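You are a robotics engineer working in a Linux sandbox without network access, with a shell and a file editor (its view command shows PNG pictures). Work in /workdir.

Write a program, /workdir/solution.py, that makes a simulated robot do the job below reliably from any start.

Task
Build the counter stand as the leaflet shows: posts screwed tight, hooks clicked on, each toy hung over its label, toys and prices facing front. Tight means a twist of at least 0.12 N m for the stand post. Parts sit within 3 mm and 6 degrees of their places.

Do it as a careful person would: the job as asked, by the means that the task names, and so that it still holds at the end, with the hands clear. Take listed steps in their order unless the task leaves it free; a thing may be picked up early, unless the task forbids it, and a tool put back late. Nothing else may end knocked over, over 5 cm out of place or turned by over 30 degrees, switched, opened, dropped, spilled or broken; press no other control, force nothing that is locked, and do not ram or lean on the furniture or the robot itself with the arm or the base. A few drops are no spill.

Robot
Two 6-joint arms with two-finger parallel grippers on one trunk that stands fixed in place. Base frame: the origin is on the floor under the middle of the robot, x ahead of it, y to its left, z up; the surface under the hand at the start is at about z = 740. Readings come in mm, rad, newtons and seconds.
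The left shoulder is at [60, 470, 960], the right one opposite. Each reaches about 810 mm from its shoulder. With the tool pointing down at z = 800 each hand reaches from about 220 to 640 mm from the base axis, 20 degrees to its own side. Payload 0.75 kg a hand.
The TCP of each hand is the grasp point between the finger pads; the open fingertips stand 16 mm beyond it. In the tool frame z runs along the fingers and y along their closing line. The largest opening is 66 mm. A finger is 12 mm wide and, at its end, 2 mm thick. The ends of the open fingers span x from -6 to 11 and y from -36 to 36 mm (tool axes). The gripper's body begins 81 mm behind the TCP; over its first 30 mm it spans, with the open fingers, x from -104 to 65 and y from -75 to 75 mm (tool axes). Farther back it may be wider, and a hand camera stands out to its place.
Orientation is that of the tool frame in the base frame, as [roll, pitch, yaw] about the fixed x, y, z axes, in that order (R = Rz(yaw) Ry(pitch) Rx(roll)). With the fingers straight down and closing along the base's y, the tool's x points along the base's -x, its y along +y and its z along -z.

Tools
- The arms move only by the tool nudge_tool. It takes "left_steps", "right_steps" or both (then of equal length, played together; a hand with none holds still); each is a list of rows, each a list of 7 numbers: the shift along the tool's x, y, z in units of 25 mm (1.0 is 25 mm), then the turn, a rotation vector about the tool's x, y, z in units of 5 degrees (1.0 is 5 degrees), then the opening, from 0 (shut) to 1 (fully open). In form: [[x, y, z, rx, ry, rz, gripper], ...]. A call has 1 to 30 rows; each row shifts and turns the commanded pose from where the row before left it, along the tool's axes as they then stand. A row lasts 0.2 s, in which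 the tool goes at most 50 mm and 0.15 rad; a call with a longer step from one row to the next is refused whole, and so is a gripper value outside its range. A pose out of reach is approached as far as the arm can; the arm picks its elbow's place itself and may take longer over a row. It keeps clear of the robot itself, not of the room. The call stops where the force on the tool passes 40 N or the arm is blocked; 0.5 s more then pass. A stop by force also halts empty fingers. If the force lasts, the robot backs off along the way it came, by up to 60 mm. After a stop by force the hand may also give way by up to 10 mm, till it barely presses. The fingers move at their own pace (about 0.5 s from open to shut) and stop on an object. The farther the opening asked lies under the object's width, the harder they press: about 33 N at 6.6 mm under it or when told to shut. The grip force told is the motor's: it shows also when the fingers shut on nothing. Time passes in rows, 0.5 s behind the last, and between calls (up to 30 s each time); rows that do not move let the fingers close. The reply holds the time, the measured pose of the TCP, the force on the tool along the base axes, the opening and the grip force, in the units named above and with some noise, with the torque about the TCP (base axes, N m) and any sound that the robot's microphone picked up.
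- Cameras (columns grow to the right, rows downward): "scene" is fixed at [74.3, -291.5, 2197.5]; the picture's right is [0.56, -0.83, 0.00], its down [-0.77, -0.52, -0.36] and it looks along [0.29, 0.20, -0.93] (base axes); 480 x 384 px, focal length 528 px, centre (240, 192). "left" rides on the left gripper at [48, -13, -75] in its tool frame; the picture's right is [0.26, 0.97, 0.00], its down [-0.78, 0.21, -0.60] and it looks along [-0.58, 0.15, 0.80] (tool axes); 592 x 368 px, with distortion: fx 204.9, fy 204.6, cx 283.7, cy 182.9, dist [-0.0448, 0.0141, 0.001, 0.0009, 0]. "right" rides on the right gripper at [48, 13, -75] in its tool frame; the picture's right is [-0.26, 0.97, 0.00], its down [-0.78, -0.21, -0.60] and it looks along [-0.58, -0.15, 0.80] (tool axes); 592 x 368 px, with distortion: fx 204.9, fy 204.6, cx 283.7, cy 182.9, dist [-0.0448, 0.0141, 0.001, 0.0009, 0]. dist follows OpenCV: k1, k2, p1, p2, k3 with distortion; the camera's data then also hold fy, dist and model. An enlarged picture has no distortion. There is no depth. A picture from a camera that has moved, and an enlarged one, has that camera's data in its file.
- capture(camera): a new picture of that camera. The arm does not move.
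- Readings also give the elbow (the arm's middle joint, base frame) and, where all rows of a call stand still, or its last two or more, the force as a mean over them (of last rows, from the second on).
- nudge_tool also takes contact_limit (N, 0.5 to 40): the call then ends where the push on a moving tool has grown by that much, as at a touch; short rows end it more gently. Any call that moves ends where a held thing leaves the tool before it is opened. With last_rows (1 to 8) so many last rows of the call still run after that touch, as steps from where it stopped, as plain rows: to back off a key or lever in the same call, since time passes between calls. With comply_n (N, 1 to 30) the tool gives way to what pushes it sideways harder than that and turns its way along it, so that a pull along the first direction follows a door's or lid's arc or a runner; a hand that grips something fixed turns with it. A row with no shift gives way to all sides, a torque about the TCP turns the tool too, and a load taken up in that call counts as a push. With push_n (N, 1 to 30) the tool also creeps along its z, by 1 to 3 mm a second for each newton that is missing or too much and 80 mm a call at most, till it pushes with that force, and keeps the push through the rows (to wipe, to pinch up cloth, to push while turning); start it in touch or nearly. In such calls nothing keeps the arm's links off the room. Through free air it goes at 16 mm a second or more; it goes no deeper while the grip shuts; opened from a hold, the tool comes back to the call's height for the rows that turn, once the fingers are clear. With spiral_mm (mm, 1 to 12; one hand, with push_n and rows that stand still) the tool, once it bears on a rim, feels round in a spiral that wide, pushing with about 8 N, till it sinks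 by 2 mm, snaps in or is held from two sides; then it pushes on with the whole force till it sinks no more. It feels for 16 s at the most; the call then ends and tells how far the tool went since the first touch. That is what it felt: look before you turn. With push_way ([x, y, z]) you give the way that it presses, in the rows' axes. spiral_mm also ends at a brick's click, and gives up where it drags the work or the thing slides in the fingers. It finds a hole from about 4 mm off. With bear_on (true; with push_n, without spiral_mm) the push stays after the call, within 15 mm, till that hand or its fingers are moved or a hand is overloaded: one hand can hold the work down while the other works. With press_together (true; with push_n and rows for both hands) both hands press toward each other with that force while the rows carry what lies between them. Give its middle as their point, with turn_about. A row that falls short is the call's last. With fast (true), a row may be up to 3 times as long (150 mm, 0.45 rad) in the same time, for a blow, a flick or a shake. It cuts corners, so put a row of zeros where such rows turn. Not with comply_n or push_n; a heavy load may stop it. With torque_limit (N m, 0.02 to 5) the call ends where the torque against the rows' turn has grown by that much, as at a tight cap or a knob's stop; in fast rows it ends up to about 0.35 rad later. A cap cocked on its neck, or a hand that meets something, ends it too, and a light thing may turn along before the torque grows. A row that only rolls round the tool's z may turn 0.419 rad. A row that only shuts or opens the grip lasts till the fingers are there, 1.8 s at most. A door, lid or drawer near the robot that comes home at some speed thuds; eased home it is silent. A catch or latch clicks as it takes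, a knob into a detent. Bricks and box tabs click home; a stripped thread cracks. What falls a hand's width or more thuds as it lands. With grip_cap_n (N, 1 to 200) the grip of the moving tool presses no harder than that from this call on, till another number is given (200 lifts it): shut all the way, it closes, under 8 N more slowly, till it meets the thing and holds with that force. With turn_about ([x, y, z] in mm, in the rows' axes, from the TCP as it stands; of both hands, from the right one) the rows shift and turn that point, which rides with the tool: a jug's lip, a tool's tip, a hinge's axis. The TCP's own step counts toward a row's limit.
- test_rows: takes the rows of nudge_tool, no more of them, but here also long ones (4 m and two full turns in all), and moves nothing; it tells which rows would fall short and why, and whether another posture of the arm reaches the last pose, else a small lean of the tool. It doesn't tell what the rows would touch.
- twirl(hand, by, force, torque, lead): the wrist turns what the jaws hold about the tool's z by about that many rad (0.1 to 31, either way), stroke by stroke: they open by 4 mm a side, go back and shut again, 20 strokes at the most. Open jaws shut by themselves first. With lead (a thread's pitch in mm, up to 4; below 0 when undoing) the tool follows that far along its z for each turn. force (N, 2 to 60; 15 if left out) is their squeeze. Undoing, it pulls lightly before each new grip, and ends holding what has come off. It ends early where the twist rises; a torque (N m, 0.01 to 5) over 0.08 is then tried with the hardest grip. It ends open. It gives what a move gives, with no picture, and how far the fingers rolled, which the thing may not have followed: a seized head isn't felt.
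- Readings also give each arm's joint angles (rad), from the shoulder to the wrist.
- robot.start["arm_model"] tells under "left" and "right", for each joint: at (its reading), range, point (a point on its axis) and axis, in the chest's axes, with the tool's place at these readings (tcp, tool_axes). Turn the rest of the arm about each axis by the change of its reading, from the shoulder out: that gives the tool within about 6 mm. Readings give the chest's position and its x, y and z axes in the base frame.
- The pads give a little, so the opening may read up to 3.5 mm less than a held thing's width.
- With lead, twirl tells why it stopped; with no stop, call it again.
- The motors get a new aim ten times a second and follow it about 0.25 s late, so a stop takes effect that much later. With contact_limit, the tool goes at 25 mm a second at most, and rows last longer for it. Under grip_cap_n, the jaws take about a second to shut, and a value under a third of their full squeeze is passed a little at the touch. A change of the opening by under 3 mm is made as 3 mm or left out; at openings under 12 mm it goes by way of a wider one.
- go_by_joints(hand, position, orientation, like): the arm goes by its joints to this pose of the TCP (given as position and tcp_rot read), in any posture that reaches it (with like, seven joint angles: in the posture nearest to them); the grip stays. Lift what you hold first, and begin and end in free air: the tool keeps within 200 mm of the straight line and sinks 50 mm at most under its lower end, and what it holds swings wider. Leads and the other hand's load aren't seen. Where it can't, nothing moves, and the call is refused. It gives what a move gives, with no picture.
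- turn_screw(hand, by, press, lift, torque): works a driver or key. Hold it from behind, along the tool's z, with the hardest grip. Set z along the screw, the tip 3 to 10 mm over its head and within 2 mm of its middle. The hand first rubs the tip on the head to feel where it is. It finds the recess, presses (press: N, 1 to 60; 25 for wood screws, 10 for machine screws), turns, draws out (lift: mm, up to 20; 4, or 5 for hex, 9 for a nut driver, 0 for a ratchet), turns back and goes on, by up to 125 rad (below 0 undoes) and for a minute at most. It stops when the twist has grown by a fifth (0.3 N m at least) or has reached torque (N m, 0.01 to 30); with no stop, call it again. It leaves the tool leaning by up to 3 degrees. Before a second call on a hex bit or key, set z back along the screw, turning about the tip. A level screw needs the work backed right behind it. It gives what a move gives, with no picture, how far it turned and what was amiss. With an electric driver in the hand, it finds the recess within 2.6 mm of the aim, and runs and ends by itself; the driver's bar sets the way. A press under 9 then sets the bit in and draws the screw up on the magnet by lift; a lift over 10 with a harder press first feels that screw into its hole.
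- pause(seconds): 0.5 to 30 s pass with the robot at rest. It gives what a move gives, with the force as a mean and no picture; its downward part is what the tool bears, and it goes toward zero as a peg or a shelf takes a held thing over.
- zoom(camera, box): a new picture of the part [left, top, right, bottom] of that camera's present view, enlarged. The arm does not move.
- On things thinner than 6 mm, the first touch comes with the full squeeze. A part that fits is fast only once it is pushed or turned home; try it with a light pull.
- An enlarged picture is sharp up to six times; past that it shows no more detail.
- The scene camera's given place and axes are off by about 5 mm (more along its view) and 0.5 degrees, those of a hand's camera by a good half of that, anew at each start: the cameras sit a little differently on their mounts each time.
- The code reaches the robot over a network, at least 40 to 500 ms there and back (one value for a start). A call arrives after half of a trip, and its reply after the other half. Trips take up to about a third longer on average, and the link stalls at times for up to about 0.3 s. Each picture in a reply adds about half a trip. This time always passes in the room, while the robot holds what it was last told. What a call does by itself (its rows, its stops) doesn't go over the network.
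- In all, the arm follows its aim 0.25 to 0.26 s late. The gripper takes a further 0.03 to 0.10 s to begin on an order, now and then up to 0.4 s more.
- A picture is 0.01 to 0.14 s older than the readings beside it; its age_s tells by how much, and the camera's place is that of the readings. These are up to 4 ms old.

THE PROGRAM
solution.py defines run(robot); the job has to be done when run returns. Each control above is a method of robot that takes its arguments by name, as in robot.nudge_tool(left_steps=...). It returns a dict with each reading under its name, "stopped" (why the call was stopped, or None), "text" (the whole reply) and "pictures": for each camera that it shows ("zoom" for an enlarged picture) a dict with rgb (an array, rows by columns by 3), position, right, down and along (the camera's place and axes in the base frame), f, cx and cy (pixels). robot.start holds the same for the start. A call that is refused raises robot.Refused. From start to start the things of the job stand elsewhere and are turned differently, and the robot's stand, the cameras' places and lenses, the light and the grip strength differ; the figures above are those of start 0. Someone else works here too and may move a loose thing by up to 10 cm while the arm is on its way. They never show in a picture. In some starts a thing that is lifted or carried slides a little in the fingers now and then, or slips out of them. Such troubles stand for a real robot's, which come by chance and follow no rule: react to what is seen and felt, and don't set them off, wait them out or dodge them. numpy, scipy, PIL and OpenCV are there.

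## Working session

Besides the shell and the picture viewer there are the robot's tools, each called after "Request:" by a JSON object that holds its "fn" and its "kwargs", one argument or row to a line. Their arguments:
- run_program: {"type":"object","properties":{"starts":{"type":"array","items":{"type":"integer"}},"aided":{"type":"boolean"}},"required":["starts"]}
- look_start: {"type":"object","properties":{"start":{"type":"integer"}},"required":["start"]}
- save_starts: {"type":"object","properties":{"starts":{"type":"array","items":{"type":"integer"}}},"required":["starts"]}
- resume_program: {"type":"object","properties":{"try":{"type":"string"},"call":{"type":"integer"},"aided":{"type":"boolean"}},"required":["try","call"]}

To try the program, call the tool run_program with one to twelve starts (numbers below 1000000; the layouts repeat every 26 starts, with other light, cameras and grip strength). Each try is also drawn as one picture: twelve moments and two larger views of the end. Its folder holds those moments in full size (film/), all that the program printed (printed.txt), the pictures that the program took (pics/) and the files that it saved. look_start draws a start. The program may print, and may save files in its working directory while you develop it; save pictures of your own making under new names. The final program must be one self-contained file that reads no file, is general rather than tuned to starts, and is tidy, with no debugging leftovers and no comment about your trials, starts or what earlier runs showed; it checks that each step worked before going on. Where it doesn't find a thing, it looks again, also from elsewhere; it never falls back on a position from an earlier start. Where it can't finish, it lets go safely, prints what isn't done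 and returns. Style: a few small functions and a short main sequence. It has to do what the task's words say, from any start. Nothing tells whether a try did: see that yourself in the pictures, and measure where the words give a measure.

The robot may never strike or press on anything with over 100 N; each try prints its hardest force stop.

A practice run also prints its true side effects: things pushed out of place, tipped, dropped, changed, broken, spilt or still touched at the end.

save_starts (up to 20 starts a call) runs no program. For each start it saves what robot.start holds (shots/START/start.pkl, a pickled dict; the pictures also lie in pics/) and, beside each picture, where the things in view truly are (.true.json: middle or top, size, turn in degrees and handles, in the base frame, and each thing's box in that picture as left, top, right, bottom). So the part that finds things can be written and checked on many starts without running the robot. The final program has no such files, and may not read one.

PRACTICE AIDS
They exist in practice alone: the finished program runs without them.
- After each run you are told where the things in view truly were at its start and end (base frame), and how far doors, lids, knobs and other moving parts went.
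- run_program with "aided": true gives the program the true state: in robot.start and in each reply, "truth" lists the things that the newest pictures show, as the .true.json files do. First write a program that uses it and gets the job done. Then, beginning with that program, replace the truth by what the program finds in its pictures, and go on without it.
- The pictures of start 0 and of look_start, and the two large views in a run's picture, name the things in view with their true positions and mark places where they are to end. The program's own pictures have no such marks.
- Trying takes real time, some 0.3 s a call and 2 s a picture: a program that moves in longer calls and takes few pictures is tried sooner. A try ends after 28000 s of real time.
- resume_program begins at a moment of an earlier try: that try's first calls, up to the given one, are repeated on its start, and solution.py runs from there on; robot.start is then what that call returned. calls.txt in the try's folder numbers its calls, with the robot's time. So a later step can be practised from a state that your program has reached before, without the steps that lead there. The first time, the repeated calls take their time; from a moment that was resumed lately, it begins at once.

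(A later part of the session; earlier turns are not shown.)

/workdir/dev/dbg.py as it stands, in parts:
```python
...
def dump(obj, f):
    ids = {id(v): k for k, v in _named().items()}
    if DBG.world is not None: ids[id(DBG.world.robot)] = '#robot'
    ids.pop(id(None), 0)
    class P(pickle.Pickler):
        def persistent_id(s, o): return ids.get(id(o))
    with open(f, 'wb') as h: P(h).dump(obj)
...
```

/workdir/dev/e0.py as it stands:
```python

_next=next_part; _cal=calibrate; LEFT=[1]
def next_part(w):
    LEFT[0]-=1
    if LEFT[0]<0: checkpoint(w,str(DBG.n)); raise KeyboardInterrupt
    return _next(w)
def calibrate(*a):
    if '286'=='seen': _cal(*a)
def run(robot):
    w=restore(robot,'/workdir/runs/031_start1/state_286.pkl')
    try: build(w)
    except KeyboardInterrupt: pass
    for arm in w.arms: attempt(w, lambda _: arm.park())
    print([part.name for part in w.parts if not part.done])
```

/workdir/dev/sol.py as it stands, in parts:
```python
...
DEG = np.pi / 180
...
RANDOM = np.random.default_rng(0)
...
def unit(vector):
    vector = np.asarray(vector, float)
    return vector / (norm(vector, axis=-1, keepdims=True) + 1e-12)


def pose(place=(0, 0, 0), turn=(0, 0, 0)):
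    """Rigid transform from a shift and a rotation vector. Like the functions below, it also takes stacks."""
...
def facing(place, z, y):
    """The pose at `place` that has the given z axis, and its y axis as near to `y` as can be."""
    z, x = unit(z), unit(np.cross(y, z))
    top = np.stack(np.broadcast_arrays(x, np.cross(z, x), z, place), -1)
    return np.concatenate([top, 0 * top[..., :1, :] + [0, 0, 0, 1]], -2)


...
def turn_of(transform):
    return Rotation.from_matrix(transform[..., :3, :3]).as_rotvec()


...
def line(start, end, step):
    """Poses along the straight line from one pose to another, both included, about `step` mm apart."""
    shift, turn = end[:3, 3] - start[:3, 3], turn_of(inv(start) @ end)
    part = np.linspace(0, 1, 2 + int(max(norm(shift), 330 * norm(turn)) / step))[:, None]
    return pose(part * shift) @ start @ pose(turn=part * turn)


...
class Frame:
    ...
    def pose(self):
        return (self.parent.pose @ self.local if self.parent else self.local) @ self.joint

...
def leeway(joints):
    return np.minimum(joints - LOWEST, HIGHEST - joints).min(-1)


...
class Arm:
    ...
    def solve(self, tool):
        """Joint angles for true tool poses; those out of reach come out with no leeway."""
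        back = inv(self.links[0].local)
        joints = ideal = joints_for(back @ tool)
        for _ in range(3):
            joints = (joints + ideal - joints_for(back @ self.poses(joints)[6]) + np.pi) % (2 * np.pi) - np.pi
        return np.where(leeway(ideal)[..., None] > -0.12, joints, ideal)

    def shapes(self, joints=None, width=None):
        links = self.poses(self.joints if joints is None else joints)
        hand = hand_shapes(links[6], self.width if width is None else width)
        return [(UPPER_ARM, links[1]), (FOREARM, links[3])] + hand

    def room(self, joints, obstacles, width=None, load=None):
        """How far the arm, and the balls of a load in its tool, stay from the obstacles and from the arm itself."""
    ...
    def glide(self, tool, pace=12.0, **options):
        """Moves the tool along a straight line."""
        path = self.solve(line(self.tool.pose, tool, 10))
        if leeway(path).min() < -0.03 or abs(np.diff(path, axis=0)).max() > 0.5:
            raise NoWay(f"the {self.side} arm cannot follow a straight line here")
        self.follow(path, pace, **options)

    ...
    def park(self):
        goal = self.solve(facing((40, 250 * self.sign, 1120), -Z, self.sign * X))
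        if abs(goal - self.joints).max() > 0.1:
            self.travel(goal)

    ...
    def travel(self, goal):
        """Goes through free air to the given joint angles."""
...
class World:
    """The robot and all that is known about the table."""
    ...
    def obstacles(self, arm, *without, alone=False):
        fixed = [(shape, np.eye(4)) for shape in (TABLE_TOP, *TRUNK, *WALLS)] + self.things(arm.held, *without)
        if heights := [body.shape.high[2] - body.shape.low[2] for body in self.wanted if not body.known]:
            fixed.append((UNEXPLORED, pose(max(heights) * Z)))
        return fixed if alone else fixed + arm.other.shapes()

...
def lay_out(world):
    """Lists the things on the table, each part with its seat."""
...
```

```bash
cd /workdir && cat src/80* 
```

```text
# --------------------------------------------------------------------------------- picking, handing over, setting in

NUDGE = scatter((1.5, 1.5, 0), (0, 0, 0.4))


def compass(count):
    """Level unit vectors all round."""
    return apply(pose(turn=np.arange(count)[:, None] * 2 * np.pi / count * Z), X)


def pick_costs(arm, part):
    """The cost of each grip on a part that lies on the table, by lean, turn and grip, and the tool poses."""
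    kind = part.kind
    leans = pose(8 * Z, kind.leans[:, None, None, None] * X) @ pose(-8 * Z)
    tools = part.pose @ kind.grips @ leans
    openings = opening_for(kind.widths + 16 * abs(kind.leans)[:, None, None])
    costs = arm.effort([tools @ BACK, tools @ pose(-20 * Z), tools, pose(40 * Z) @ tools],
                       arm.world.obstacles(arm, part, alone=True), openings)
    return costs + kind.costs + 2 * abs(kind.leans)[:, None, None], tools


def seat_costs(arm, part, grips, widths, least=0.8):
    """The cost of setting a part into its seat with each of some grips."""
    tools, obstacles = [step @ grips for step in part.way(25)], arm.world.obstacles(arm, part, alone=True)
    return arm.effort(tools + [tools[-1] @ BACK], obstacles, opening_for(widths), least)


def costs_to_go(world, part):
    """For each arm and grip, the least cost of getting the part into its seat, by handovers if need be."""
    kind = part.kind
    costs = {arm: seat_costs(arm, part, kind.grips, kind.widths).min(0) + kind.costs for arm in world.arms}
    for _ in range(3):
        costs = {arm: np.minimum(costs[arm], (kind.handovers + costs[arm.other]).min(1)) for arm in world.arms}
    return costs


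def reach_for(arm, body, grip, opening):
    """Brings the open fingers round a body, looking on the way whether it is still there."""
    world = arm.world
    arm.open_to(opening)
    arm.travel(arm.solve(body.pose @ grip @ BACK))
    body.loosen(NUDGE, pose(body.middle))
    for back in (45, 18):
        arm.settle(body.pose @ grip @ pose(-back * Z), within=back / 12)
        if not (world.look(arm.camera, (body.pose @ grip)[:3, 3], 75, body)[0] or world.glimpse(body)):
            body.known = body is arm.other.held
            raise Mishap(f"the {body.name} is not where it was")
    arm.settle(body.pose @ grip, within=1.8)


def close_on(arm, part, grip, width):
    arm.grip(0)
    note('GRIP', part.name, width, arm.width, arm.squeeze)  # DEV
    if not max(width - 3.5, 0.25) < arm.width < width + 7:
        part.known = part is arm.other.held
        let_go(arm, width)
        raise Mishap(f"the fingers missed the {part.name}")
    part.put(arm.tool, inv(grip), scatter((2.5, 1, 2.5), (3, 4, 3)), arm.tool.pose)
    arm.held = part


def let_go(arm, width=0):
    arm.held = None
    arm.grip(opening_for(max(width, arm.width + 1)))
    arm.glide(arm.tool.pose @ BACK, free=False)


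def lift(arm, part):
    """Takes a part clear: back out of its seat, out from under what leans on it, or else straight up."""
    world, shift = arm.world, 40 * Z
    others = [(other.shape, other.pose) for other in world.parts if other.known and other is not part]
    if min(map(part.offset, part.way())) < 20:
        for step in part.way(10)[-2::-1]:
            if part.offset(part.way()[-1]) < norm((step - part.way()[-1])[:3, 3]):
                arm.glide(pose((step - part.pose)[:3, 3]) @ arm.tool.pose, 8, free=False)
        return
    if clearance(moved(drop_way(12, 18, 24, 30) @ part.pose, part.kind.balls), others).min() < -2:
        shifts = np.linspace(0.2, 1, 9)[:, None, None] * (75 * compass(16) + 10 * Z)
        gaps = clearance(moved(pose(shifts) @ part.pose, part.kind.balls), world.things(part), 10)
        costs = arm.effort(pose(shifts) @ arm.tool.pose, world.obstacles(arm), arm.width) - gaps.sum(0)
        note('PULL', costs)  # DEV
        if costs.min() < np.inf:
            arm.glide(pose(shifts[-1, costs.argmin()]) @ arm.tool.pose, 8, free=False)
    arm.glide(pose(shift) @ arm.tool.pose, free=False)


def pick(world, part):
    kind, later = part.kind, costs_to_go(world, part)
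    costs, tools = zip(*(pick_costs(arm, part) for arm in world.arms))
    costs = np.array([cost + later[arm] for cost, arm in zip(costs, world.arms)])
    side, lean, turn, grip = np.unravel_index((costs + part.tries * RANDOM.random(costs.shape)).argmin(), costs.shape)
    note('PICK', part.name, side, lean, turn, grip, costs.min().round(1), later[world.arms[side]][grip].round(1), np.isfinite(costs).sum())  # DEV
    if costs.min() == np.inf:
        raise NoWay(f"no hand gets at the {part.name}")
    arm, angle, width = world.arms[side], kind.leans[lean], kind.widths[grip]
    arm.other.park()
    reach_for(arm, part, inv(part.pose) @ tools[side][lean, turn, grip], opening_for(width + 16 * abs(angle)))
    if angle:
        arm.glide(arm.tool.pose @ pose(50 * abs(angle) * np.sign(arm.tool.pose[2, 1]) * Y))
    close_on(arm, part, kind.grips[turn, grip], width)
    lift(arm, part)
    return arm


def meeting(giver, part, grip, width):
    """The giver's joint angles at which the other hand best takes the part with this grip, and the cost."""
    taker, count = giver.other, 2500
    places = RANDOM.uniform((300, -160, 860), (520, 160, 1120), (count, 3))
    gives = facing(places, RANDOM.normal((0.3, -giver.sign, -0.3), 0.6, (count, 3)), RANDOM.normal(0, 1, (count, 3)))
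    takes = gives @ part.local @ grip
    ease = np.minimum(leeway(giver.solve(gives)), leeway(taker.solve(takes)))
    gives, takes = (tools[np.argsort(-ease)[:250]] for tools in (gives, takes))
    obstacles = giver.world.obstacles(giver, alone=True)
    costs = giver.effort([gives, gives @ BACK], obstacles, giver.width, 22) + gives[:, 2, 3] / 100
    costs += taker.effort([takes, takes @ BACK], obstacles, width, 22)
    costs += np.where(clearance(moved(gives, giver.load()), obstacles) > 22, 0, np.inf)
    costs += norm(giver.solve(gives) - giver.joints, axis=1) / 4
    return giver.solve(gives[costs.argmin()]), costs.min()


def hand_over(giver, part):
    world, taker, kind = giver.world, giver.other, part.kind
    costs = kind.handover_costs(inv(part.local), giver.width) + costs_to_go(world, part)[taker]
    options = []
    for turn, grip in zip(*np.unravel_index(np.argsort(costs, axis=None)[:12], costs.shape)):
        joints, cost = meeting(giver, part, kind.grips[turn, grip], kind.widths[grip])
        options.append((cost + costs[turn, grip], joints, kind.grips[turn, grip], kind.widths[grip]))
    cost, joints, grip, width = min(options, key=lambda option: option[0])
    note('HANDOVER', part.name, costs.min().round(1), np.array([o[0] for o in options]).round(), grip[:3, 3], grip[:3, 2])  # DEV
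    if cost == np.inf:
        raise NoWay(f"the {part.name} cannot be handed over")
    taker.park()
    giver.travel(joints)
    examine(giver, part, [part.middle], -(part.pose @ grip)[:3, 2])
    reach_for(taker, part, grip, opening_for(width))
    close_on(taker, part, inv(part.pose) @ taker.tool.pose, width)
    let_go(giver)
    return taker


def examine(arm, part, spots, way):
    """Measures how a part, which may have slid, lies in the fingers."""
    world = arm.world
    for looseness in (1, 3, 9):
        part.loosen(looseness * scatter((3, 0.3, 3), (1, 6, 1)), arm.tool.pose)
        world.view(arm.other, np.array(spots), way, 120 + part.shape.radius)
        if any([world.look(hand.camera, part.middle, part.shape.radius + 25, part)[0] for hand in (arm.other, arm)]):
            return
        way = unit(way) + RANDOM.normal(0, 0.5, 3)
    put_down(arm, part)
    raise Mishap(f"the {part.name} does not show in the fingers")


def put_down(arm, part):
    """Lays a part on a free spot of the table, as nearly as may be in a way that it can rest."""
    count, obstacles = 3000, arm.world.obstacles(arm, alone=True)
    tilts = RANDOM.normal(0, (1, 1, 0), (count, 3)) * RANDOM.random((count, 1))
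    places = pose(RANDOM.uniform((300, -450, 0), (750, 550, 0), (count, 3)), RANDOM.uniform(0, 7, (count, 1)) * Z)
    places = places @ pose(turn=tilts) @ RANDOM.choice(part.shape.rests, count)
    places[:, 2, 3] += TABLE + 5 - apply(places, part.kind.balls[:, :3])[..., 2].min(1)
    tools = places @ inv(part.local)
    costs = arm.effort([pose(50 * Z) @ tools, tools, tools @ BACK], obstacles, WIDEST, 5) + 10 * norm(tilts, axis=1)
    costs -= clearance(moved(places, part.kind.balls[::4]), arm.world.things(part), 60) / 3
    if costs.min() == np.inf:
        raise NoWay(f"there is no room to put the {part.name} down")
    arm.other.park()
    arm.travel(arm.solve(pose(50 * Z) @ tools[costs.argmin()]))
    arm.glide(tools[costs.argmin()], 6, free=False)
    part.hang_on(None)
    part.known = False
    let_go(arm)


def carry_to_seat(arm, part):
    """Brings a held part before its seat, by handovers if need be. Returns the arm that then holds it."""
    world, turns = arm.world, part.kind.turns
    for _ in range(6):
        costs = seat_costs(arm, part, turns @ inv(part.local), arm.width, -1)
        note('SEAT', costs.min().round(1))  # DEV
        if costs.min() == np.inf:
            arm = hand_over(arm, part)
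            continue
        part.relabel(inv(turns[costs.argmin()]))
        arm.other.park()
        arm.travel(arm.solve(part.way(25)[0] @ inv(part.local)))
        examine(arm, part, apply(part.way()[0], part.kind.spots), [0, -0.7 * arm.sign, 0.4] - world.base.pose[:3, 1])
        if seat_costs(arm, part, inv(part.local)[None], arm.width, -1) < np.inf:
            return arm
    raise Mishap(f"no grip gets the {part.name} to its seat")


def line_up(arm, part):
    """Brings a held part, by sight, to where its way into the seat begins."""
    world, spots = arm.world, part.kind.spots
    world.base.loosen(NUDGE)
    if not world.glimpse(world.base):
        raise Mishap("the base is not where it was")
    for cameras in ([arm.other.camera, world.scene], [arm.other.camera, arm.camera, world.scene]):
        for spot, camera in itertools.product(apply(part.way()[0], spots), cameras):
            world.look(camera, spot, 70, part, *part.mates)
        arm.settle(part.way()[0] @ inv(part.local), apply(part.local, spots))


def slide_in(arm, part):
    """Slides a part home and lets it go. If it jams, it is drawn back."""
    world = arm.world
    for step in range(1, len(part.kind.way)):
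        arm.glide(part.way()[step] @ inv(part.local), 5, free=False)
        part.loosen(scatter((3, 0.3, 3), (1, 3, 1)), arm.tool.pose)
        world.base.loosen(NUDGE / 4)
        for camera in (arm.other.camera, arm.camera):
            world.look(camera, part.middle, part.shape.radius + 25, part, *part.mates)
        note('STEP', misfit(part), arm.force)  # DEV
        if part.offset(part.way()[step]) > 8.5:
            lift(arm, part)
            raise Mishap(f"the {part.name} jams")
    part.hang_on(part.host)
    let_go(arm)


def check_seated(world, part):
    """Looks, from several sides if need be, whether a part sits in its seat."""
    radius = part.shape.radius
    for way in (None, (0.5, -1, 0.5), (-0.5, -1, 0.7), (0, -1, 0.3)):
        part.loosen(scatter(2, 100 / radius), pose(part.middle))
        world.base.loosen(NUDGE)
        if way:
            arm = world.free_arm(part.middle)
            arm.other.park()
            world.view(arm, part.middle, world.base.pose[:3, :3] @ way, 140 + radius)
        seen = [world.look(arm.camera, part.middle, radius + 40, *part.mates, part)[-1] for arm in world.arms
                if arm.camera.covers(part.middle) and norm(arm.camera.pose[:3, 3] - part.middle) < 300 + radius]
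        if any(seen) and part.sits():
            return
    part.hang_on(None)
    part.known, part.done = any(seen), False
    raise Mishap(f"the {part.name} does not sit in its seat")
```

```bash
cd /workdir && cat src/85* src/90* 
```

```text
# -------------------------------------------------------------------------------------- screwing, clicking, towing

THREAD = 3 * 2 * np.pi
BIT = 6 * DEG


def longest_swing(arm, post, width):
    """Tool poses, given from the base, of the longest clockwise swing round a post where it is so wide."""
    orbit = post.seat @ pose(turn=-np.arange(120)[:, None, None] * BIT * Z) @ POSTS.grips[0, POSTS.widths == width]
    tools, obstacles = post.host.pose @ orbit, arm.world.obstacles(arm, post, alone=True)
    fine = arm.effort([tools[:-1], tools[1:], tools[1:] @ BACK], obstacles, opening_for(width), 3) < np.inf
    runs = np.array(list(itertools.accumulate(fine, lambda run, good: (run + 1) * good, initial=0 * fine[0])))
    end, grip = np.unravel_index(runs.argmax(), runs.shape)
    return orbit[end + 1 - runs.max():end + 1, grip][:45]


def twist(world, post, width, angle, pace):
    """Turns a post where it is so wide, by at least that angle, and on till the fingers are felt to slip on it.

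    The twist is felt after every `pace` bits of a swing. Returns how hard the fingers squeezed.
    """
    arm, swing = max(((arm, longest_swing(arm, post, width)) for arm in world.arms), key=lambda pair: len(pair[1]))
    note('SWING', width, len(swing))  # DEV
    if len(swing) < 4:
        raise NoWay("no hand has room to turn the post")
    base, felt, pieces = world.base, [], np.array_split(np.arange(1, len(swing)), 1 + (len(swing) - 2) // pace)
    arm.other.park()
    reach_for(arm, base, swing[0], opening_for(width))
    for piece in itertools.cycle(pieces):
        if arm.opening:
            if felt and piece is pieces[0]:
                arm.follow(arm.solve(base.pose @ swing[::-1]))
            arm.settle(base.pose @ swing[piece[0] - 1], within=1.8)
            arm.grip(0)
        arm.follow(np.vstack([arm.goal, arm.solve(base.pose @ swing[piece])]), 25, free=False)
        felt.append(arm.moment[2])
        angle, squeeze, holds = angle - len(piece) * BIT, arm.squeeze, arm.width > width - 3.5
        note('FELT', round(angle / DEG), arm.width, felt[-1], np.mean(felt[-6:]).round(2))  # DEV
        if not holds or angle < 0 and sum(felt[-6:]) > 0.4 or angle < -100 * BIT * pace / 6:
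            break
        if piece is pieces[-1] or arm.width < width - 1.6 or sum(felt[-3:]) > 0.2 or angle < 0:
            arm.grip(opening_for(width))
            base.loosen(NUDGE, post.pose)
            world.glimpse(base)
    let_go(arm, width)
    if not (holds and sum(felt[-6:]) > 0.4):
        raise Mishap("the post does not get tight")
    return squeeze


def screw_tight(world, post):
    """Screws a post down by its shaft. Weak fingers slip there too soon, so they finish at its wider foot."""
    if twist(world, post, 20, 1.08 * THREAD, 6) < 26:
        twist(world, post, 28, 8 * BIT, 3)


def click_on(world, hook):
    """Pushes a hook's clip straight down with the shut fingertips, till it is heard to snap."""
    leans = pose(turn=box(*2 * [np.arange(-45, 46, 15) * DEG], [0]))[:, None]
    ways = np.vstack(pose(3 * Z) @ leans @ facing(0 * Z, -Z, compass(4)) @ pose((-3.5, 0, -15.5)))
    tools = hook.pose @ ways
    costs = np.array([arm.effort(drop_way(40, 7)[:, None] @ tools, world.obstacles(arm, alone=True), 0)
                      for arm in world.arms]) + 8 * tools[:, 2, 2]
    if costs.min() == np.inf:
        raise NoWay("no hand gets at the hook's clip")
    side, way = np.unravel_index(costs.argmin(), costs.shape)
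    arm, way = world.arms[side], ways[way]
    arm.other.park()
    arm.grip(0)
    arm.travel(arm.solve(pose(40 * Z) @ hook.pose @ way))
    for force in (17, 22, 27):
        arm.settle(pose(10 * Z) @ hook.pose @ way, within=2)
        world.look(arm.camera, hook.pose[:3, 3], 70, hook.host, hook)
        arm.settle(pose(6 * Z) @ hook.pose @ way)
        lever = levers(arm.poses(arm.joints), hook.pose[:3, 3])[0]
        arm.glide(hook.pose @ way, 5, free=False, push=-force * lever[:, 2] / STIFFNESS)
        note('PUSH', force, arm.force, 'snap' in world.heard)  # DEV
        arm.glide(pose(40 * Z) @ hook.pose @ way, free=False)
        if "snap" in world.heard:
            return
    raise Mishap("the hook does not click on")


def pull_of(stud, shift):
    """How the base, which rubs on the table, moves when it is pulled a little way by a stud."""
    turn = np.cross(stud, shift) / (stud @ stud + 170 ** 2)
    return screw(np.r_[shift - np.cross(turn, stud), turn])


HANDLES = box(STUDS, [42], [0])
PULLS = np.array([pull_of(stud, 25 * way) for way in compass(16) for stud in HANDLES])


def awkwardness(bases):
    """How far, in mm, poses of the base are from facing the robot within easy reach."""
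    x, y, turn = bases[..., 0, 3], bases[..., 1, 3], np.arctan2(bases[..., 1, 1], bases[..., 0, 1])
    return norm([x - 465, (abs(y) - 70) / 3, 170 * turn], axis=0)


def plan_tow(world):
    """A row of PULLS that takes the base past all other things to a handier place, found by a spreading search."""
    things = world.things(*world.stand) + [(shape, np.eye(4)) for shape in WALLS]
    rim = Shape([box(both(192), both(68), (0, 4))]).balls(14) + [0, 0, 4, 0]
    shoulders = np.array([arm.shoulder[:3, 3] for arm in world.arms])
    bases, costs, plans, cheapest = world.base.pose[None], np.zeros(1), np.zeros((1, 0), "i1"), np.full(128 ** 3, np.inf)
    best, tight = (awkwardness(bases)[0] - 25, []), min(clearance(moved(bases[0], rim), things) - 1, 0)
    while len(bases):
        old, pull = np.divmod(np.arange(len(bases) * len(PULLS)), len(PULLS))
        before, bases, plans = bases[old], bases[old] @ PULLS[pull], np.c_[plans[old], pull.astype("i1")]
        studs = apply(np.array([before, bases]), HANDLES)[:, np.arange(len(pull)), pull % 2, None]
        reach = norm(studs - shoulders, axis=3).max(0).min(1)
        costs = costs[old] + 1 + 3 * (plans[:, -2:].sum(1) % 2) + np.interp(reach, (700, 770, 771), (0, 3, 999))
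        cells = np.c_[bases[:, :2, 3] / 11, np.arctan2(bases[:, 0, 0], bases[:, 1, 0]) / 0.06].round().astype(int)
        cells, order = cells % 128 @ 128 ** np.arange(3), np.argsort(costs)
        kept = order[np.unique(cells[order], return_index=True)[1]]
        kept = kept[costs[kept] < np.minimum(cheapest[cells[kept]] - 10, best[0])]
        kept = kept[np.argsort(costs[kept] + awkwardness(bases[kept]) / 10)[:2000]]
        if not len(kept):
            break
        cheapest[cells[kept]] = costs[kept]
        gaps = clearance(moved(bases[kept], rim), things)
        bases, plans, costs = bases[kept], plans[kept], costs[kept] + 10 * np.exp(-gaps.clip(0) / 5) + 999 * (gaps < tight)
        totals = costs + awkwardness(bases) + 20 * np.exp(-gaps.clip(0) / 10)
        best = min(best, (totals.min(), plans[totals.argmin()].tolist()))
    return best[1]


def tow(world, pulls):
    """Takes the base by a stud, or by the post on it, and makes the first few of some pulls."""
    base, post = world.base, world.parts[pulls[0] % 2]
    pulls = list(itertools.takewhile(lambda pull: pull % 2 == pulls[0] % 2, pulls[:4]))
    places = apply(np.array(list(itertools.accumulate(PULLS[pulls], np.matmul, initial=base.pose))), post.seat[:3, 3])
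    height, width = (50, 20) if post.parent is base else (8, 8)
    grips = np.array([grip for grip, _, _ in pinches(height * Z, Y, X, (30, 40, 50, 60), width, depth=width / 2 + 1)])
    grips = np.vstack(post.seat @ POST.turns[:, None] @ grips)
    tools = pose(places - places[0])[:, None] @ base.pose @ grips
    costs = np.array([arm.effort([tools[0] @ BACK, *tools, tools[-1] @ BACK], world.obstacles(arm, *world.stand, alone=True),
                                 opening_for(width), 4) for arm in world.arms]) + 3 * grips[:, 2, 2]
    note('TOW', pulls, costs.min().round(1), base.pose[:2, 3], round(turn_of(base.pose)[2] / DEG))  # DEV
    if costs.min() == np.inf:
        raise NoWay("no hand gets at the base")
    side, grip = np.unravel_index(costs.argmin(), costs.shape)
    arm = world.arms[side]
    arm.other.park()
    reach_for(arm, base, grips[grip], opening_for(width + 4))
    arm.grip(0)
    for pull, shift in zip(pulls, np.diff(places, axis=0)):
        if arm.width > width - 3.5:
            arm.glide(pose(shift) @ arm.poses(arm.goal)[6], 8, free=False)
            base.relabel(PULLS[pull])
            base.loosen(scatter((2, 2, 0), (0, 0, 1.5)), base.pose @ post.seat)
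    let_go(arm, width)
    locate_base(world)
# --------------------------------------------------------------------------------------------------------- the job

ORDER = [POSTS, BARS, HOOKS, CARDS, PRICES, HEADERS]
PATIENCE = 7


def lay_out(world):
    """Lists the things on the table, each part with its seat."""
    part = functools.partial(Part, world.belief)
    base = world.base = Body(world.belief, "base", BASE)
    posts = [part("post", POSTS, base, pose((x, 42, 12))) for x in STUDS]
    bar = part("bar", BARS, base, pose((0, 42, 154)), posts)
    hooks = [part("hook", HOOKS, bar, pose((x, -11.75, 22), 1.5 * DEG * X)) for x in SLOTS]
    cards = [part("toy card", CARDS, hook, pose((0, -38, -13), 6 * DEG * X) @ pose(-47 * Z)) for hook in hooks]
    prices = [part("price holder", PRICES, hook, pose((0, -81.35, 13.2))) for hook in hooks]
    header = part("header", HEADERS, base, pose((0, 42, 208)), [*posts, bar])
    leaflet, *racks = Body(world.belief, "leaflet", LEAFLET), *(Body(world.belief, "rack", rack) for rack in RACKS)
    world.parts = [*posts, bar, *hooks, *cards, *prices, header]
    world.bodies = [base, leaflet, header, bar, *racks, *posts, *cards, *prices, *hooks]
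    world.wanted.update(world.bodies)


def explore(world):
    for arm in world.arms:
        arm.glide(pose(max(1100 - arm.tool.pose[2, 3], 20) * Z) @ arm.tool.pose, free=False)
    locate_base(world)
    calibrate(world, 430, [(-0.3, 0.4, 1), (-0.7, 0.1, 1), (-0.3, 0.8, 1)])
    find(world, world.bodies[1:])


def place_base(world, bearable):
    """If the base lies awkwardly, tows it till it faces the robot within easy reach, as far as there is room."""
    for _ in range(30 if awkwardness(world.base.pose) > bearable else 0):
        if not (pulls := plan_tow(world)):
            return
        attempt(world, tow, pulls)


def next_part(world):
    """The part whose turn it is. Each card is first given to the hook over its label."""
    hooks, cards = ([part for part in world.parts if part.kind is kind] for kind in (HOOKS, CARDS))
    looks = [card.looks[0] * np.ones(len(hooks)) for card in cards]
    for card, slot in zip(cards, linear_sum_assignment(looks, maximize=True)[1]):
        card.host = hooks[slot]
    ready = [part for part in world.parts if not part.done and part.tries < PATIENCE
             and all(mate is world.base or mate.done for mate in part.mates)]
    return min(ready, default=None, key=lambda part: (
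        not world.holder(part), ORDER.index(part.kind), part.tries // 3, world.bodies.index(part.host)))


def install(world, part):
    """Gets a part from wherever it is into its seat, and fastens it."""
    if part.parent is not part.host:
        if not (part.known or find(world, [part])):
            raise Mishap(f"the {part.name} is nowhere to be seen")
        arm = carry_to_seat(world.holder(part) or pick(world, part), part)
        world.heard = ""
        line_up(arm, part)
        slide_in(arm, part)
    check_seated(world, part)
    if part.kind is POSTS:
        screw_tight(world, part)
    if part.kind is HOOKS:
        click_on(world, part)
    part.put(part.host, part.seat, scatter((1, 0.3, 0.3), (1.5, 1, 1)) if part.kind is HOOKS else scatter(0.2, 0.15))
    part.done = True


def attempt(world, step, *arguments):
    """Whether a step worked. If not, the empty hands draw back and what may have moved is no longer trusted."""
    try:
        step(world, *arguments)
        return True
    except Mishap as mishap:
        print("Mishap:", mishap)
        note('MISHAP', mishap, [arm.width for arm in world.arms])  # DEV
    for arm in world.arms:
        if (part := arm.held) and arm.width < max(part.kind.widths.min() - 3.5, 0.25):
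            arm.held, part.known = None, min(map(part.offset, part.way())) < 15
            part.put(*((part.host, part.seat) if part.known else (None, part.pose)), scatter(2, 2))
    with contextlib.suppress(Mishap):
        for arm in sorted(world.arms, key=lambda arm: arm.held is not None):
            arm.park()
        locate_base(world)
    return False


def assemble(world, kinds):
    while (part := next_part(world)) and part.kind in kinds:
        checkpoint(world, str(DBG.n)); note('INSTALL', part.name, world.parts.index(part), part.tries)  # DEV
        part.tries += not attempt(world, install, part)
        if world.holder(part) and part.tries in (4, PATIENCE):
            attempt(world, lambda world: put_down(world.holder(part), part))


def build(world):
    place_base(world, 150)
    attempt(world, calibrate, 240, [(-1, 0.2, 1), (-0.6, 1, 0.6), (-1, -0.3, 0.5), (0, 0, 1), (-1, 0.5, 0.4)])
    assemble(world, (POSTS, BARS))
    place_base(world, 55)
    assemble(world, ORDER)
    for part in [part for part in world.parts if part.done and part.kind in (CARDS, PRICES)]:
        attempt(world, check_seated, part)
    assemble(world, ORDER)


def run(robot):
    world = World(robot)
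    lay_out(world)
    if attempt(world, explore):
        checkpoint(world, 'seen'); report(world)  # DEV
        build(world)
    for arm in world.arms:
        attempt(world, lambda _: arm.park())
    missing = [part.name for part in world.parts if not part.done]
    print("Not done: " + ", ".join(missing) if missing else "The stand is built.")
```

```bash
cd /workdir && sed -n 25,66p src/50_arm.py; cat build.py; cat tmp/h.py; ls; ls dev; cat rs.py
```

```text
def joints_for(tool):
    """Joint angles of an ideal arm, elbow up and wrist bent forward, for a tool pose given from its shoulder."""
    x, y, z = np.moveaxis(tool[..., :3, 3] - LINKS[6, 2, 3] * tool[..., :3, 2], -1, 0)
    upper, fore, crook = norm(LINKS[2, :3, 3]), LINKS[3, 2, 3], np.arctan2(LINKS[2, 0, 3], LINKS[2, 2, 3])
    elbow = np.arccos(np.clip((x * x + y * y + z * z - upper ** 2 - fore ** 2) / (2 * upper * fore), -1, 1))
    lean = np.arctan2(np.hypot(x, y), z) - np.arctan2(fore * np.sin(elbow), upper + fore * np.cos(elbow))
    joints = np.stack([np.arctan2(y, x), lean - crook, elbow + crook, 0 * x, 0 * x, 0 * x], -1)
    rest = chain(LINKS, joints)[2][..., :3, :3].swapaxes(-1, -2) @ tool[..., :3, :3]
    joints[..., 3] = np.arctan2(rest[..., 1, 2], rest[..., 0, 2])
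    joints[..., 4] = np.arccos(rest[..., 2, 2].clip(-1, 1))
    joints[..., 5] = np.arctan2(rest[..., 2, 1], -rest[..., 2, 0])
    return joints


def levers(links, point):
    """The joints' torques for a unit force at a point and for a unit torque."""
    axes = np.stack([link[..., :3, axis] for link, axis in zip(links, AXES)], -2)
    return np.cross(axes, point[..., None, :] - np.stack([link[..., :3, 3] for link in links[:6]], -2)), axes


def leeway(joints):
    return np.minimum(joints - LOWEST, HIGHEST - joints).min(-1)


def finger_balls():
    depths, *sides = np.array([(-z, *xs, *ys) for z, xs, ys in FINGER_SECTIONS]).T
    balls, z = [], 14.0
    while z > -75:
        left, right, inner, outer = (np.interp(-z, depths, side) for side in sides)
        r = (outer - inner) / 2
        balls += [(x, inner + r, z, r)
                  for x in np.linspace(left + 0.7 * r, right - 0.7 * r, 2 + int((right - left) / (2 * r + 3)))]
        z -= r + 2
    return np.vstack([balls, np.multiply(balls, [1, -1, 1, 1])])


FINGER_BALLS = finger_balls()
PALM_BALLS = np.array([*((x, y, -92, 19) for x in (-18, 8) for y in range(-63, 64, 21)),
                       *((x, y, z, 20) for x, z in [(51, -85), (45, -105), (-90, -106), (-90, -122), (-60, -108)]
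                         for y in both(13)), *((-8, 0, z, 40) for z in (-125, -160, -200))], float)
import glob,sys
parts=[open(f).read().rstrip('\n') for f in sorted(glob.glob('/workdir/src/*.py'))]
code='\n\n\n'.join(parts)+'\n'
open('/workdir/dev/sol.py','w').write(code)
extra=''.join('\n\n'+open('/workdir/dev/'+f+'.py').read() for f in sys.argv[1:])
open('/workdir/solution.py','w').write(code+extra)
import sys; sys.path.insert(0,'/workdir')
exec(open('/workdir/dev/sol.py').read()); exec(open('/workdir/dev/dbg.py').read()); exec(open('/workdir/dev/x.py').read())
import glob
def note(*a): print(*a)
def sheet(ims, cols, name):
    h=max(i.shape[0] for i in ims); w=max(i.shape[1] for i in ims); rows=-(-len(ims)//cols)
    S=np.zeros((rows*h,cols*w,3),'u1')
    for k,i in enumerate(ims): S[k//cols*h:k//cols*h+i.shape[0],k%cols*w:k%cols*w+i.shape[1]]=i if i.ndim==3 else i[...,None]
    cv2.imwrite(name,S)
def topdown(w, extra=(), k=0.5):
    im=np.full((int(750*k),int(1400*k),3),255,'u1')
    def dr(shape,T,col):
        E=apply(T,np.vstack(shape.ends)); U=(np.c_[760-E[:,1],930-E[:,0]]*k).round().astype(int).reshape(-1,2,2)
        cv2.polylines(im,list(U),False,col,1,cv2.LINE_AA)
    for s,T in extra: dr(s,T,(0,180,0))
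    for b in w.bodies:
        if b.known: dr(b.shape,b.pose,(0,0,200) if b is w.base else (0,0,0))
    return cv2.rectangle(im,(0,0),im.shape[1::-1],(200,0,0))
__pycache__
build.py
dev
ed.py
felt.py
lg
mont.py
p_.py
pics
rs.py
runs
shots
solution.py
src
start0
tmp
truthlib.py
__pycache__
dbg.py
det.py
e0.py
e1.py
e2.py
e3.py
e4.py
e5.py
e6.py
e7.py
e8.py
e9.py
ex.py
fake.py
k0.py
m0.py
metro.py
sol.py
v0.py
x.py
# usage: rs.py RUN_startS TAG [stop_after_n_installs] -> builds a solution.py that resumes from that checkpoint
import sys,os,glob
d=glob.glob('/workdir/runs/'+sys.argv[1])[0]; tag=sys.argv[2]; n=int(sys.argv[3]) if len(sys.argv)>3 else 999
open('/workdir/dev/e0.py','w').write(f'''
_next=next_part; _cal=calibrate; LEFT=[{n}]
def next_part(w):
    LEFT[0]-=1
    if LEFT[0]<0: checkpoint(w,str(DBG.n)); raise KeyboardInterrupt
    return _next(w)
def calibrate(*a):
    if {tag!r}=='seen': _cal(*a)
def run(robot):
    w=restore(robot,'{d}/state_{tag}.pkl')
    try: build(w)
    except KeyboardInterrupt: pass
    for arm in w.arms: attempt(w, lambda _: arm.park())
    print([part.name for part in w.parts if not part.done])
''')
os.system('python /workdir/build.py dbg x e0')
```

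```bash
cd /workdir && cat dev/dbg.py dev/x.py dev/e2.py 2>/dev/null | head -220; cat ed.py; cat lg
```

```text
# ---- development harness (appended by build.py)
import pickle, os, time, sys, types, io
np.set_printoptions(precision=2, suppress=True, linewidth=220)
cv2.setNumThreads(1)
class DBG: on = False; n = 0; t = 0; name = ''; k = 0; log = None; world = None
def note(*a):
    if DBG.log is None: DBG.log = open('log.txt', 'w'); os.makedirs('fits', exist_ok=True)
    print('[%d %.0fs c%.0f]' % (DBG.n, DBG.t, time.process_time()), *a, file=DBG.log, flush=True)
def draw(pic, items, screens=(), im=None):
    im = pic.rgb[:, :, ::-1].copy() if im is None else im
    for shape, T, col in items:
        P, _ = pic.outline(shape, T, screens, 300)
        for u in pic.project(apply(T, P)): cv2.circle(im, (int(u[0] * 8), int(u[1] * 8)), 6, col, -1, cv2.LINE_AA, 3)
    return im
def _wrap(cls, name):
    def deco(f):
        old = getattr(cls, name); setattr(cls, name, lambda *a, **k: f(old, *a, **k))
    return deco
@_wrap(World, 'call')
def _(old, self, control, **a):
    DBG.world = self
    r = old(self, control, **a); DBG.n += 1; DBG.t = r.get('t', DBG.t); DBG.reply = r
    if 'truth' in r: DBG.truth = r['truth']
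    extra = [l for l in r['text'].split('\n') if not l.startswith(('t:', 'left_', 'right_', 'chest', 'left joints allow', 'right joints allow', 'stops so far'))]
    if control != 'zoom' and extra: note('  TEXT', extra)
    return r
@_wrap(World, 'measure')
def _(old, self, camera, picture, body, *a, **k):
    DBG.name = camera.name[0] + '_' + body.name.replace(' ', '_'); before = body.middle; DBG.on = True
    ok = old(self, camera, picture, body, *a, **k); f = DBG.fit; DBG.on = False
    note('  fit', DBG.name, 'ok' if ok else 'FAIL', 'share %.2f sur %.1f' % (f.share, f.surprise), 'inno', DBG.inno, 'at', body.middle.round(1))
    return ok
@_wrap(Picture, 'fit')
def _(old, self, shape, expected, cov, screens):
    f = DBG.fit = old(self, shape, expected, cov, screens); DBG.k += 1
    if not DBG.on: return f
    if DBG.log is None: note('')
    m = pose(shape.middle); DBG.inno = (twist_of(inv(expected @ m) @ f.pose @ m) / [1, 1, 1, DEG, DEG, DEG]).round(1)
    im = draw(self, [(shape, expected, (0, 0, 255)), (shape, f.pose, (0, 255, 0))], screens)
    cv2.putText(im, '%d %s %.2f %.0f' % (DBG.n, DBG.name, f.share, f.surprise), (3, 14), 0, .5, (0, 255, 255), 1)
    cv2.imwrite('fits/%04d_%s.jpg' % (DBG.n, DBG.name), im)
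    dump(dict(data=dict(rgb=self.rgb, f=self.focal, cx=self.centre[0] + .5, cy=self.centre[1] + .5), shape=shape, expected=expected, cov=cov, screens=screens, fit=f), 'fits/%04d_%s.pkl' % (DBG.n, DBG.name))
    return f
@_wrap(Arm, 'follow')
def _(old, self, path, *a, **k):
    t = DBG.t; old(self, path, *a, **k)
    note('    move', self.side[0], len(path), '%.1fs' % (DBG.t - t), 'tcp', self.tool.pose[:3, 3].round(1), 'miss', (self.tool.pose - self.poses(self.goal)[6])[:3, 3].round(1), 'dq', ((self.joints - self.goal) * 1e3).round(1), 'F', self.force, 'w', self.width)
    if abs(self.joints - self.goal).max() > .09: note('ASTRAY', self.goal, self.joints, [l for l in DBG.reply['text'].split('\n') if not l.startswith((self.other.side, 'chest'))], DBG.reply['stopped'])
def _named():
    G = globals(); out = {}
    for k, v in G.items():
        if isinstance(v, (Shape, type, types.FunctionType)) and (isinstance(v, Shape) or getattr(v, '__module__', None) == World.__module__): out[k] = v
        elif type(v).__name__ == 'Kind': out[k] = v
        elif isinstance(v, list) and v and isinstance(v[0], Shape): out.update({'%s#%d' % (k, i): x for i, x in enumerate(v)})
    return out
def dump(obj, f):
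    ids = {id(v): k for k, v in _named().items()}
    if DBG.world is not None: ids[id(DBG.world.robot)] = '#robot'
    ids.pop(id(None), 0)
    class P(pickle.Pickler):
        def persistent_id(s, o): return ids.get(id(o))
    with open(f, 'wb') as h: P(h).dump(obj)
def undump(f, robot=None):
    names = _named(); names['#robot'] = robot
    class U(pickle.Unpickler):
        def persistent_load(s, k): return names.get(k)
    return U(open(f, 'rb')).load()
def checkpoint(world, tag):
    note('CHECKPOINT', tag); dump((world, DBG.n), 'state_%s.pkl' % tag)
def restore(robot, f):
    world, DBG.n = undump(f, robot); DBG.world = world
    if robot:
        for a in world.arms: a.read(robot.start)
    return world
def shot(w, cam, c, r, name):
    p = w.snap(cam, np.array(c, float), r); cv2.imwrite('%s.png' % name, p.rgb[..., ::-1]); return p
def keep_plan(w, view):
    cv2.imwrite('plan%d.jpg' % DBG.n, view.rgb[..., ::-1]); l = view.light; view.light = None; dump((view, w), 'plan%d.pkl' % DBG.n); view.light = l
def misfit(self):
    error = inv(self.host.pose @ self.seat @ self.kind.turns) @ self.pose
    error = error[norm(turn_of(error), axis=1).argmin()]
    return ((apply(self.pose, self.kind.spots) - apply(self.pose @ inv(error), self.kind.spots)) @ self.host.pose[:3, :3]).round(1).tolist(), (turn_of(error) / DEG).round(1).tolist()
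def report(w):
    import re; sys.path.insert(0, '/workdir'); from truthlib import things
    T = things(int(re.search(r'start(\d+)', os.getcwd())[1]) % 26); off = w.base.middle - [t for t in T if 'base' in t['name']][0]['centre']
    for t in T:
        b = min(w.bodies, key=lambda b: norm(t['centre'] + off - b.middle) + 1e3 * (not b.known)); R = b.pose; e = b.middle - off - t['centre']
        dy = (np.arctan2(R[1, 0], R[0, 0]) / DEG - t['yaw'] + 180) % 360 - 180; dt = np.arccos(R[2, 2].clip(-1, 1)) / DEG - t['tilt']
        bad = norm(e) > 8 or abs(dt) > 6 or (abs(dy) > 8 and len(b.shape.turns) == 1) or ('card' in t['name'] and 'ybgp'[b.looks[0].argmax()] != t['name'][0])
        note('BADBODY' if bad else 'BODY', t['name'], t['centre'], b.name, e.round(), 'tilt', t['tilt'], round(dt), 'dyaw', round(dy))
    note('MISSING', [b.name for b in w.bodies if not b.known])
def build(world): pass
def sub(f, *pairs):
    import glob
    f = glob.glob('/workdir/src/%s*' % f)[0] if not f.startswith('/') else f
    s = open(f).read()
    for a, b in zip(pairs[::2], pairs[1::2]):
        assert s.count(a) == 1, (s.count(a), a)
        s = s.replace(a, b)
    open(f, 'w').write(s)
#!/bin/bash
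# usage: lg RUN [regex] [width] [from] [to]
d=/workdir/runs/$1; [ -d $d ] || d=$(ls -d /workdir/runs/$1* | head -1)
sed -E -e 's/ +/ /g; s/\[ /[/g; s/\. / /g; s/ \]/]/g; s/-0([] ])/0\1/g; s/^\[([0-9]+) [0-9]+s c[0-9]+\]/\1/; s/ share//; s/ 0.00 sur 0.0 inno.*//' $d/log.txt | awk -v a=${4:-0} -v b=${5:-99999} '$1+0>=a && $1+0<=b' | grep -E "${2:-.}" | cut -c1-${3:-170}
```

```bash
cd /workdir; grep -h "GRIP" runs/03[1-6]_*/log.txt | awk '{ $1=$2=$3=""; print }' | sort | awk '{k=$2" "$(NF-2); a[k]=a[k]" "$(NF-1)"/"int($NF)} END{for(k in a) print k, a[k]}' | sort | cut -c1-260; grep -h "TEXT" runs/03[1-7]_*/log.txt | sed -E 's/^\[[^]]*\] +//; s/[-0-9.]+/N/g' | sort | uniq -c | sort -rn | head -20 | cut -c1-330; cat dev/fake.py | head -30; cat dev/e2.py
```

```text
bar 22.0  21.7/32
bar 3.5  3.5/33 3.7/24
header 4  3.2/24
hook 2.7  1.4/24 1.4/33 1.4/33
hook 24.0  23.1/32
hook 3.0  2.4/32 2.4/32 2.4/32 2.4/32 2.4/32 2.6/24 2.6/25 2.7/24
post 20  18.3/28 18.5/33 18.9/32 19.0/24 19.0/25 19.0/25 19.0/26 19.0/26 19.0/28 19.0/28 19.0/29 19.0/29 19.0/29
price 11  10.1/33 10.1/33 10.1/33 10.1/33 10.1/33 10.1/33 10.4/25
price 52  51.1/33
toy 1.6  0.0/19 0.0/19 0.0/32 0.0/32 0.0/33 0.0/33 0.3/31 0.3/32 0.3/32 0.3/32 0.3/33 0.5/24 0.6/24 0.6/24 2.7/24 3.8/33 6.6/33 7.7/25
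   1155 TEXT ['stops so far: N, the hardest at N N']
      9 TEXT ['right hand out of reach, approached as far as the arm can: row N (row N: the arm would meet the other arm; short by N mm and N rad)', 'stops so far: N, the hardest at N N']
      7 TEXT ['heard: snap', 'stops so far: N, the hardest at N N']
      5 TEXT ['stops so far: N, the hardest at N N', 'stopped in row N (right hand): the force on the tool passed its limit at N N (the readings are from after the stop); the commanded pose is now the measured one']
      4 TEXT ['left hand out of reach, approached as far as the arm can: row N (row N: joint N at its end (N is at the shoulder); short by N mm and N rad)']
      2 TEXT ['right hand out of reach, approached as far as the arm can: row N (row N: joint N at its end (N is at the shoulder); short by N mm and N rad)']
      1 TEXT ['stops so far: N, the hardest at N N', 'stopped in row N (right hand): the held thing left the tool; the commanded pose is now the measured one']
      1 TEXT ['left hand out of reach, approached as far as the arm can: row N (row N: the arm would meet the other arm; short by N mm and N rad)', 'stops so far: N, the hardest at N N']
      1 TEXT ['heard: thud', 'stops so far: N, the hardest at N N']
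import pickle,numpy as np,sys,os
sys.path.insert(0,'/workdir')
import solution as S
class Fake:
    Refused=KeyError
    def __init__(s,n):
        s.start=pickle.load(open(f'/workdir/shots/{n}/start.pkl','rb'));s.r=dict(s.start)
    def T(s,k): return S.pose(s.r[k+'_position'],S.Rotation.from_euler('xyz',s.r[k+'_tcp_rot']).as_rotvec())
    def set(s,k,T): s.r[k+'_position']=T[:3,3];s.r[k+'_tcp_rot']=S.Rotation.from_matrix(T[:3,:3]).as_euler('xyz');return s.r
    def nudge_tool(s,**a):
        for k in('left','right'):
            T=s.T(k)
            for r in a.get(k+'_steps',[]):
                r=np.array(r);assert S.norm(r[:3])<=2 and S.norm(r[3:6])*5*S.DEG<=.15,r
                T=T@S.pose(r[:3]*25,r[3:6]*5*S.DEG);s.r[k+'_width']=r[6]*66
            s.set(k,T)
        return s.r
    def go_by_joints(s,hand,position,orientation,like): s.r[hand+'_position']=position;s.r[hand+'_tcp_rot']=orientation;return s.r
    def zoom(s,camera,box):
        p=dict(s.start['pictures'][camera])
        if camera!='scene':
            T=s.T(camera)@[a for a in S.DBG.world.arms if a.side==camera][0].camera.told
            p.update(right=T[:3,0],down=T[:3,1],along=T[:3,2],position=T[:3,3])
        return dict(text='',pictures=dict(zoom=p))
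if __name__=='__main__':
    os.makedirs('/workdir/tmp/fake',exist_ok=True);os.chdir('/workdir/tmp/fake');S.run(Fake(5))
def build(world): pass
```

```bash
cd /workdir && grep -l "other arm" runs/03*/log.txt; for r in $(grep -l "other arm" runs/03*/log.txt); do echo $r; grep -m1 -B7 -A3 "other arm" $r | cut -c1-250; done; ./lg 033_start17 'INSTALL|STEP|SITS|PUSH' 150 | grep -A5 "INSTALL hook" | head -30
```

```text
runs/033_start0/log.txt
runs/033_start0/log.txt
[2452 4677s c292]   fit r_hook ok share 0.70 sur 1.4 inno [-0.5  0.2  0.2  0.3  0.1  0. ] at [541.2 201.5 919.4]
[2453 4677s c292]   fit l_price_holder ok share 0.91 sur 0.1 inno [ 0.1  0.  -0.   0.  -0.1 -0.1] at [503.  220.7 961.1]
[2453 4677s c292]   fit l_hook ok share 0.78 sur 2.1 inno [-0.3 -0.2 -0.1  0.3  0.   0.2] at [541.1 201.4 919.3]
[2454 4677s c292]   fit s_price_holder FAIL share 0.00 sur 0.0 inno [-0.  0. -0.  0.  0. -0.] at [503.2 220.7 961.1]
[2454 4677s c292]   fit s_hook ok share 0.69 sur 0.9 inno [-0.1  0.6  0.2 -0.  -0.   0. ] at [541.5 201.3 919.4]
[2455 4680s c292]   TEXT ['stops so far: 2, the hardest at 44 N']
[2455 4680s c292]     move l 2 2.3s tcp [494.  200.6 972.1] miss [0.4 0.3 1.3] dq [ 1.9  0.1 -6.7 -2.7  3.5  4.4] F [ 0.9 -1.7  0.1] w 10.1
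[2456 4681s c292]   TEXT ['left hand out of reach, approached as far as the arm can: row 2 (row 2: the arm would meet the other arm; short by 4.0 mm and 0.0 rad)', 'stops so far: 2, the hardest at 44 N']
[2456 4681s c292] MISHAP the left arm fell short [10.1, 65.5]
[2457 4682s c292]   TEXT ['right hand out of reach, approached as far as the arm can: row 1 (row 1: the arm would meet the other arm; short by 10.0 mm and 0.017 rad)', 'stops so far: 2, the hardest at 44 N']
[2457 4682s c292] CHECKPOINT 2457
631 INSTALL hook 3 0
666 STEP ([[-0.0, 0.2, 1.5]], [0.4, 1.9, -0.4]) [0.1 0.7 0.8]
670 SITS hook ([[-0.1, 0.2, 1.5]], [1.4, 1.0, -0.1])
677 PUSH 17 [2.9 -4.6 13.8] True
678 INSTALL hook 4 0
709 STEP ([[0.7, -0.5, 2.3]], [0.1, -0.2, 0.4]) [-0.8 -1.3 -0.7]
713 SITS hook ([[0.3, 0.2, 1.2]], [1.3, 0.7, -0.3])
722 PUSH 17 [-1.4 2.2 16.9] True
723 INSTALL hook 5 0
771 STEP ([[-0.5, -0.8, 1.2]], [0.2, -0.3, -0.4]) [0.6 0.4 1.4]
775 SITS hook ([[0.3, -0.3, 1.6]], [1.1, -1.5, 0.2])
783 PUSH 17 [0.4 0.5 12.8] True
784 INSTALL hook 6 0
794 INSTALL hook 6 1
816 INSTALL hook 6 2
817 INSTALL hook 6 3
818 INSTALL hook 6 4
819 INSTALL hook 6 5
820 INSTALL hook 6 6
821 INSTALL toy card 8 0
871 STEP ([[2.4, -43.7, 13.1]], [-1.3, -6.4, 0.3]) [1.9 1.4 -0.7]
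874 STEP ([[-0.9, -24.0, 3.2]], [-0.2, 0.3, 0.3]) [-1.5 -2.6 0.1]
877 STEP ([[0.8, -0.1, 4.8]], [-0.1, 0.2, -0.0]) [0.1 -0.2 -0.2]
881 SITS toy card ([[2.2, -0.8, 2.9]], [2.1, -0.4, -0.0])
```

```bash
cd /workdir && cat > dev/e10.py <<'EOF'
def run(robot):
    w=World(robot); lay_out(w); L,R=w.arms; out=[]
    for a in w.arms:
        a.glide(pose(max(1100 - a.tool.pose[2, 3], 20) * Z) @ a.tool.pose, free=False)
    for a in w.arms: a.park()
    def rnd(a,c,s):
        while True:
            T=facing(RANDOM.normal(c,s),RANDOM.normal((0.5,-a.sign*.6,-0.3),0.6),RANDOM.normal(0,1,3))
            if leeway(a.solve(T))>0.15: return T
    for i in range(10):
        while True:
            T=rnd(L,(400,0,1150),30)
            if L.room(L.solve(T),w.obstacles(L))>25: break
        L.travel(L.solve(T))
        for j in range(25):
            while True:
                B=rnd(R,T[:3,3]-40*T[:3,2],50); A=pose(unit(RANDOM.normal((0,-1,0),.8))*145)@B
                P=line(A,B,5.2)[:29]
                if leeway(R.solve(P)).min()>0.1 and R.room(R.solve(A),L.shapes())>25 and R.room(R.solve(P),L.shapes()).min()<-5: break
            aims=np.array([R.aim,*P]); st=inv(aims[:-1])@aims[1:]
            rows=np.c_[st[:,:3,3]/25,turn_of(st)/(5*DEG),np.ones(len(st))]
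            r=robot.test_rows(right_steps=rows.tolist())
            out.append((L.reading,L.aim,P,r['text']))
    pickle.dump(out,open('meet.pkl','wb'))
    for o in out[:3]: print(o[-1][:600])
EOF
python build.py dbg x e10
```

```text
(no output)
```

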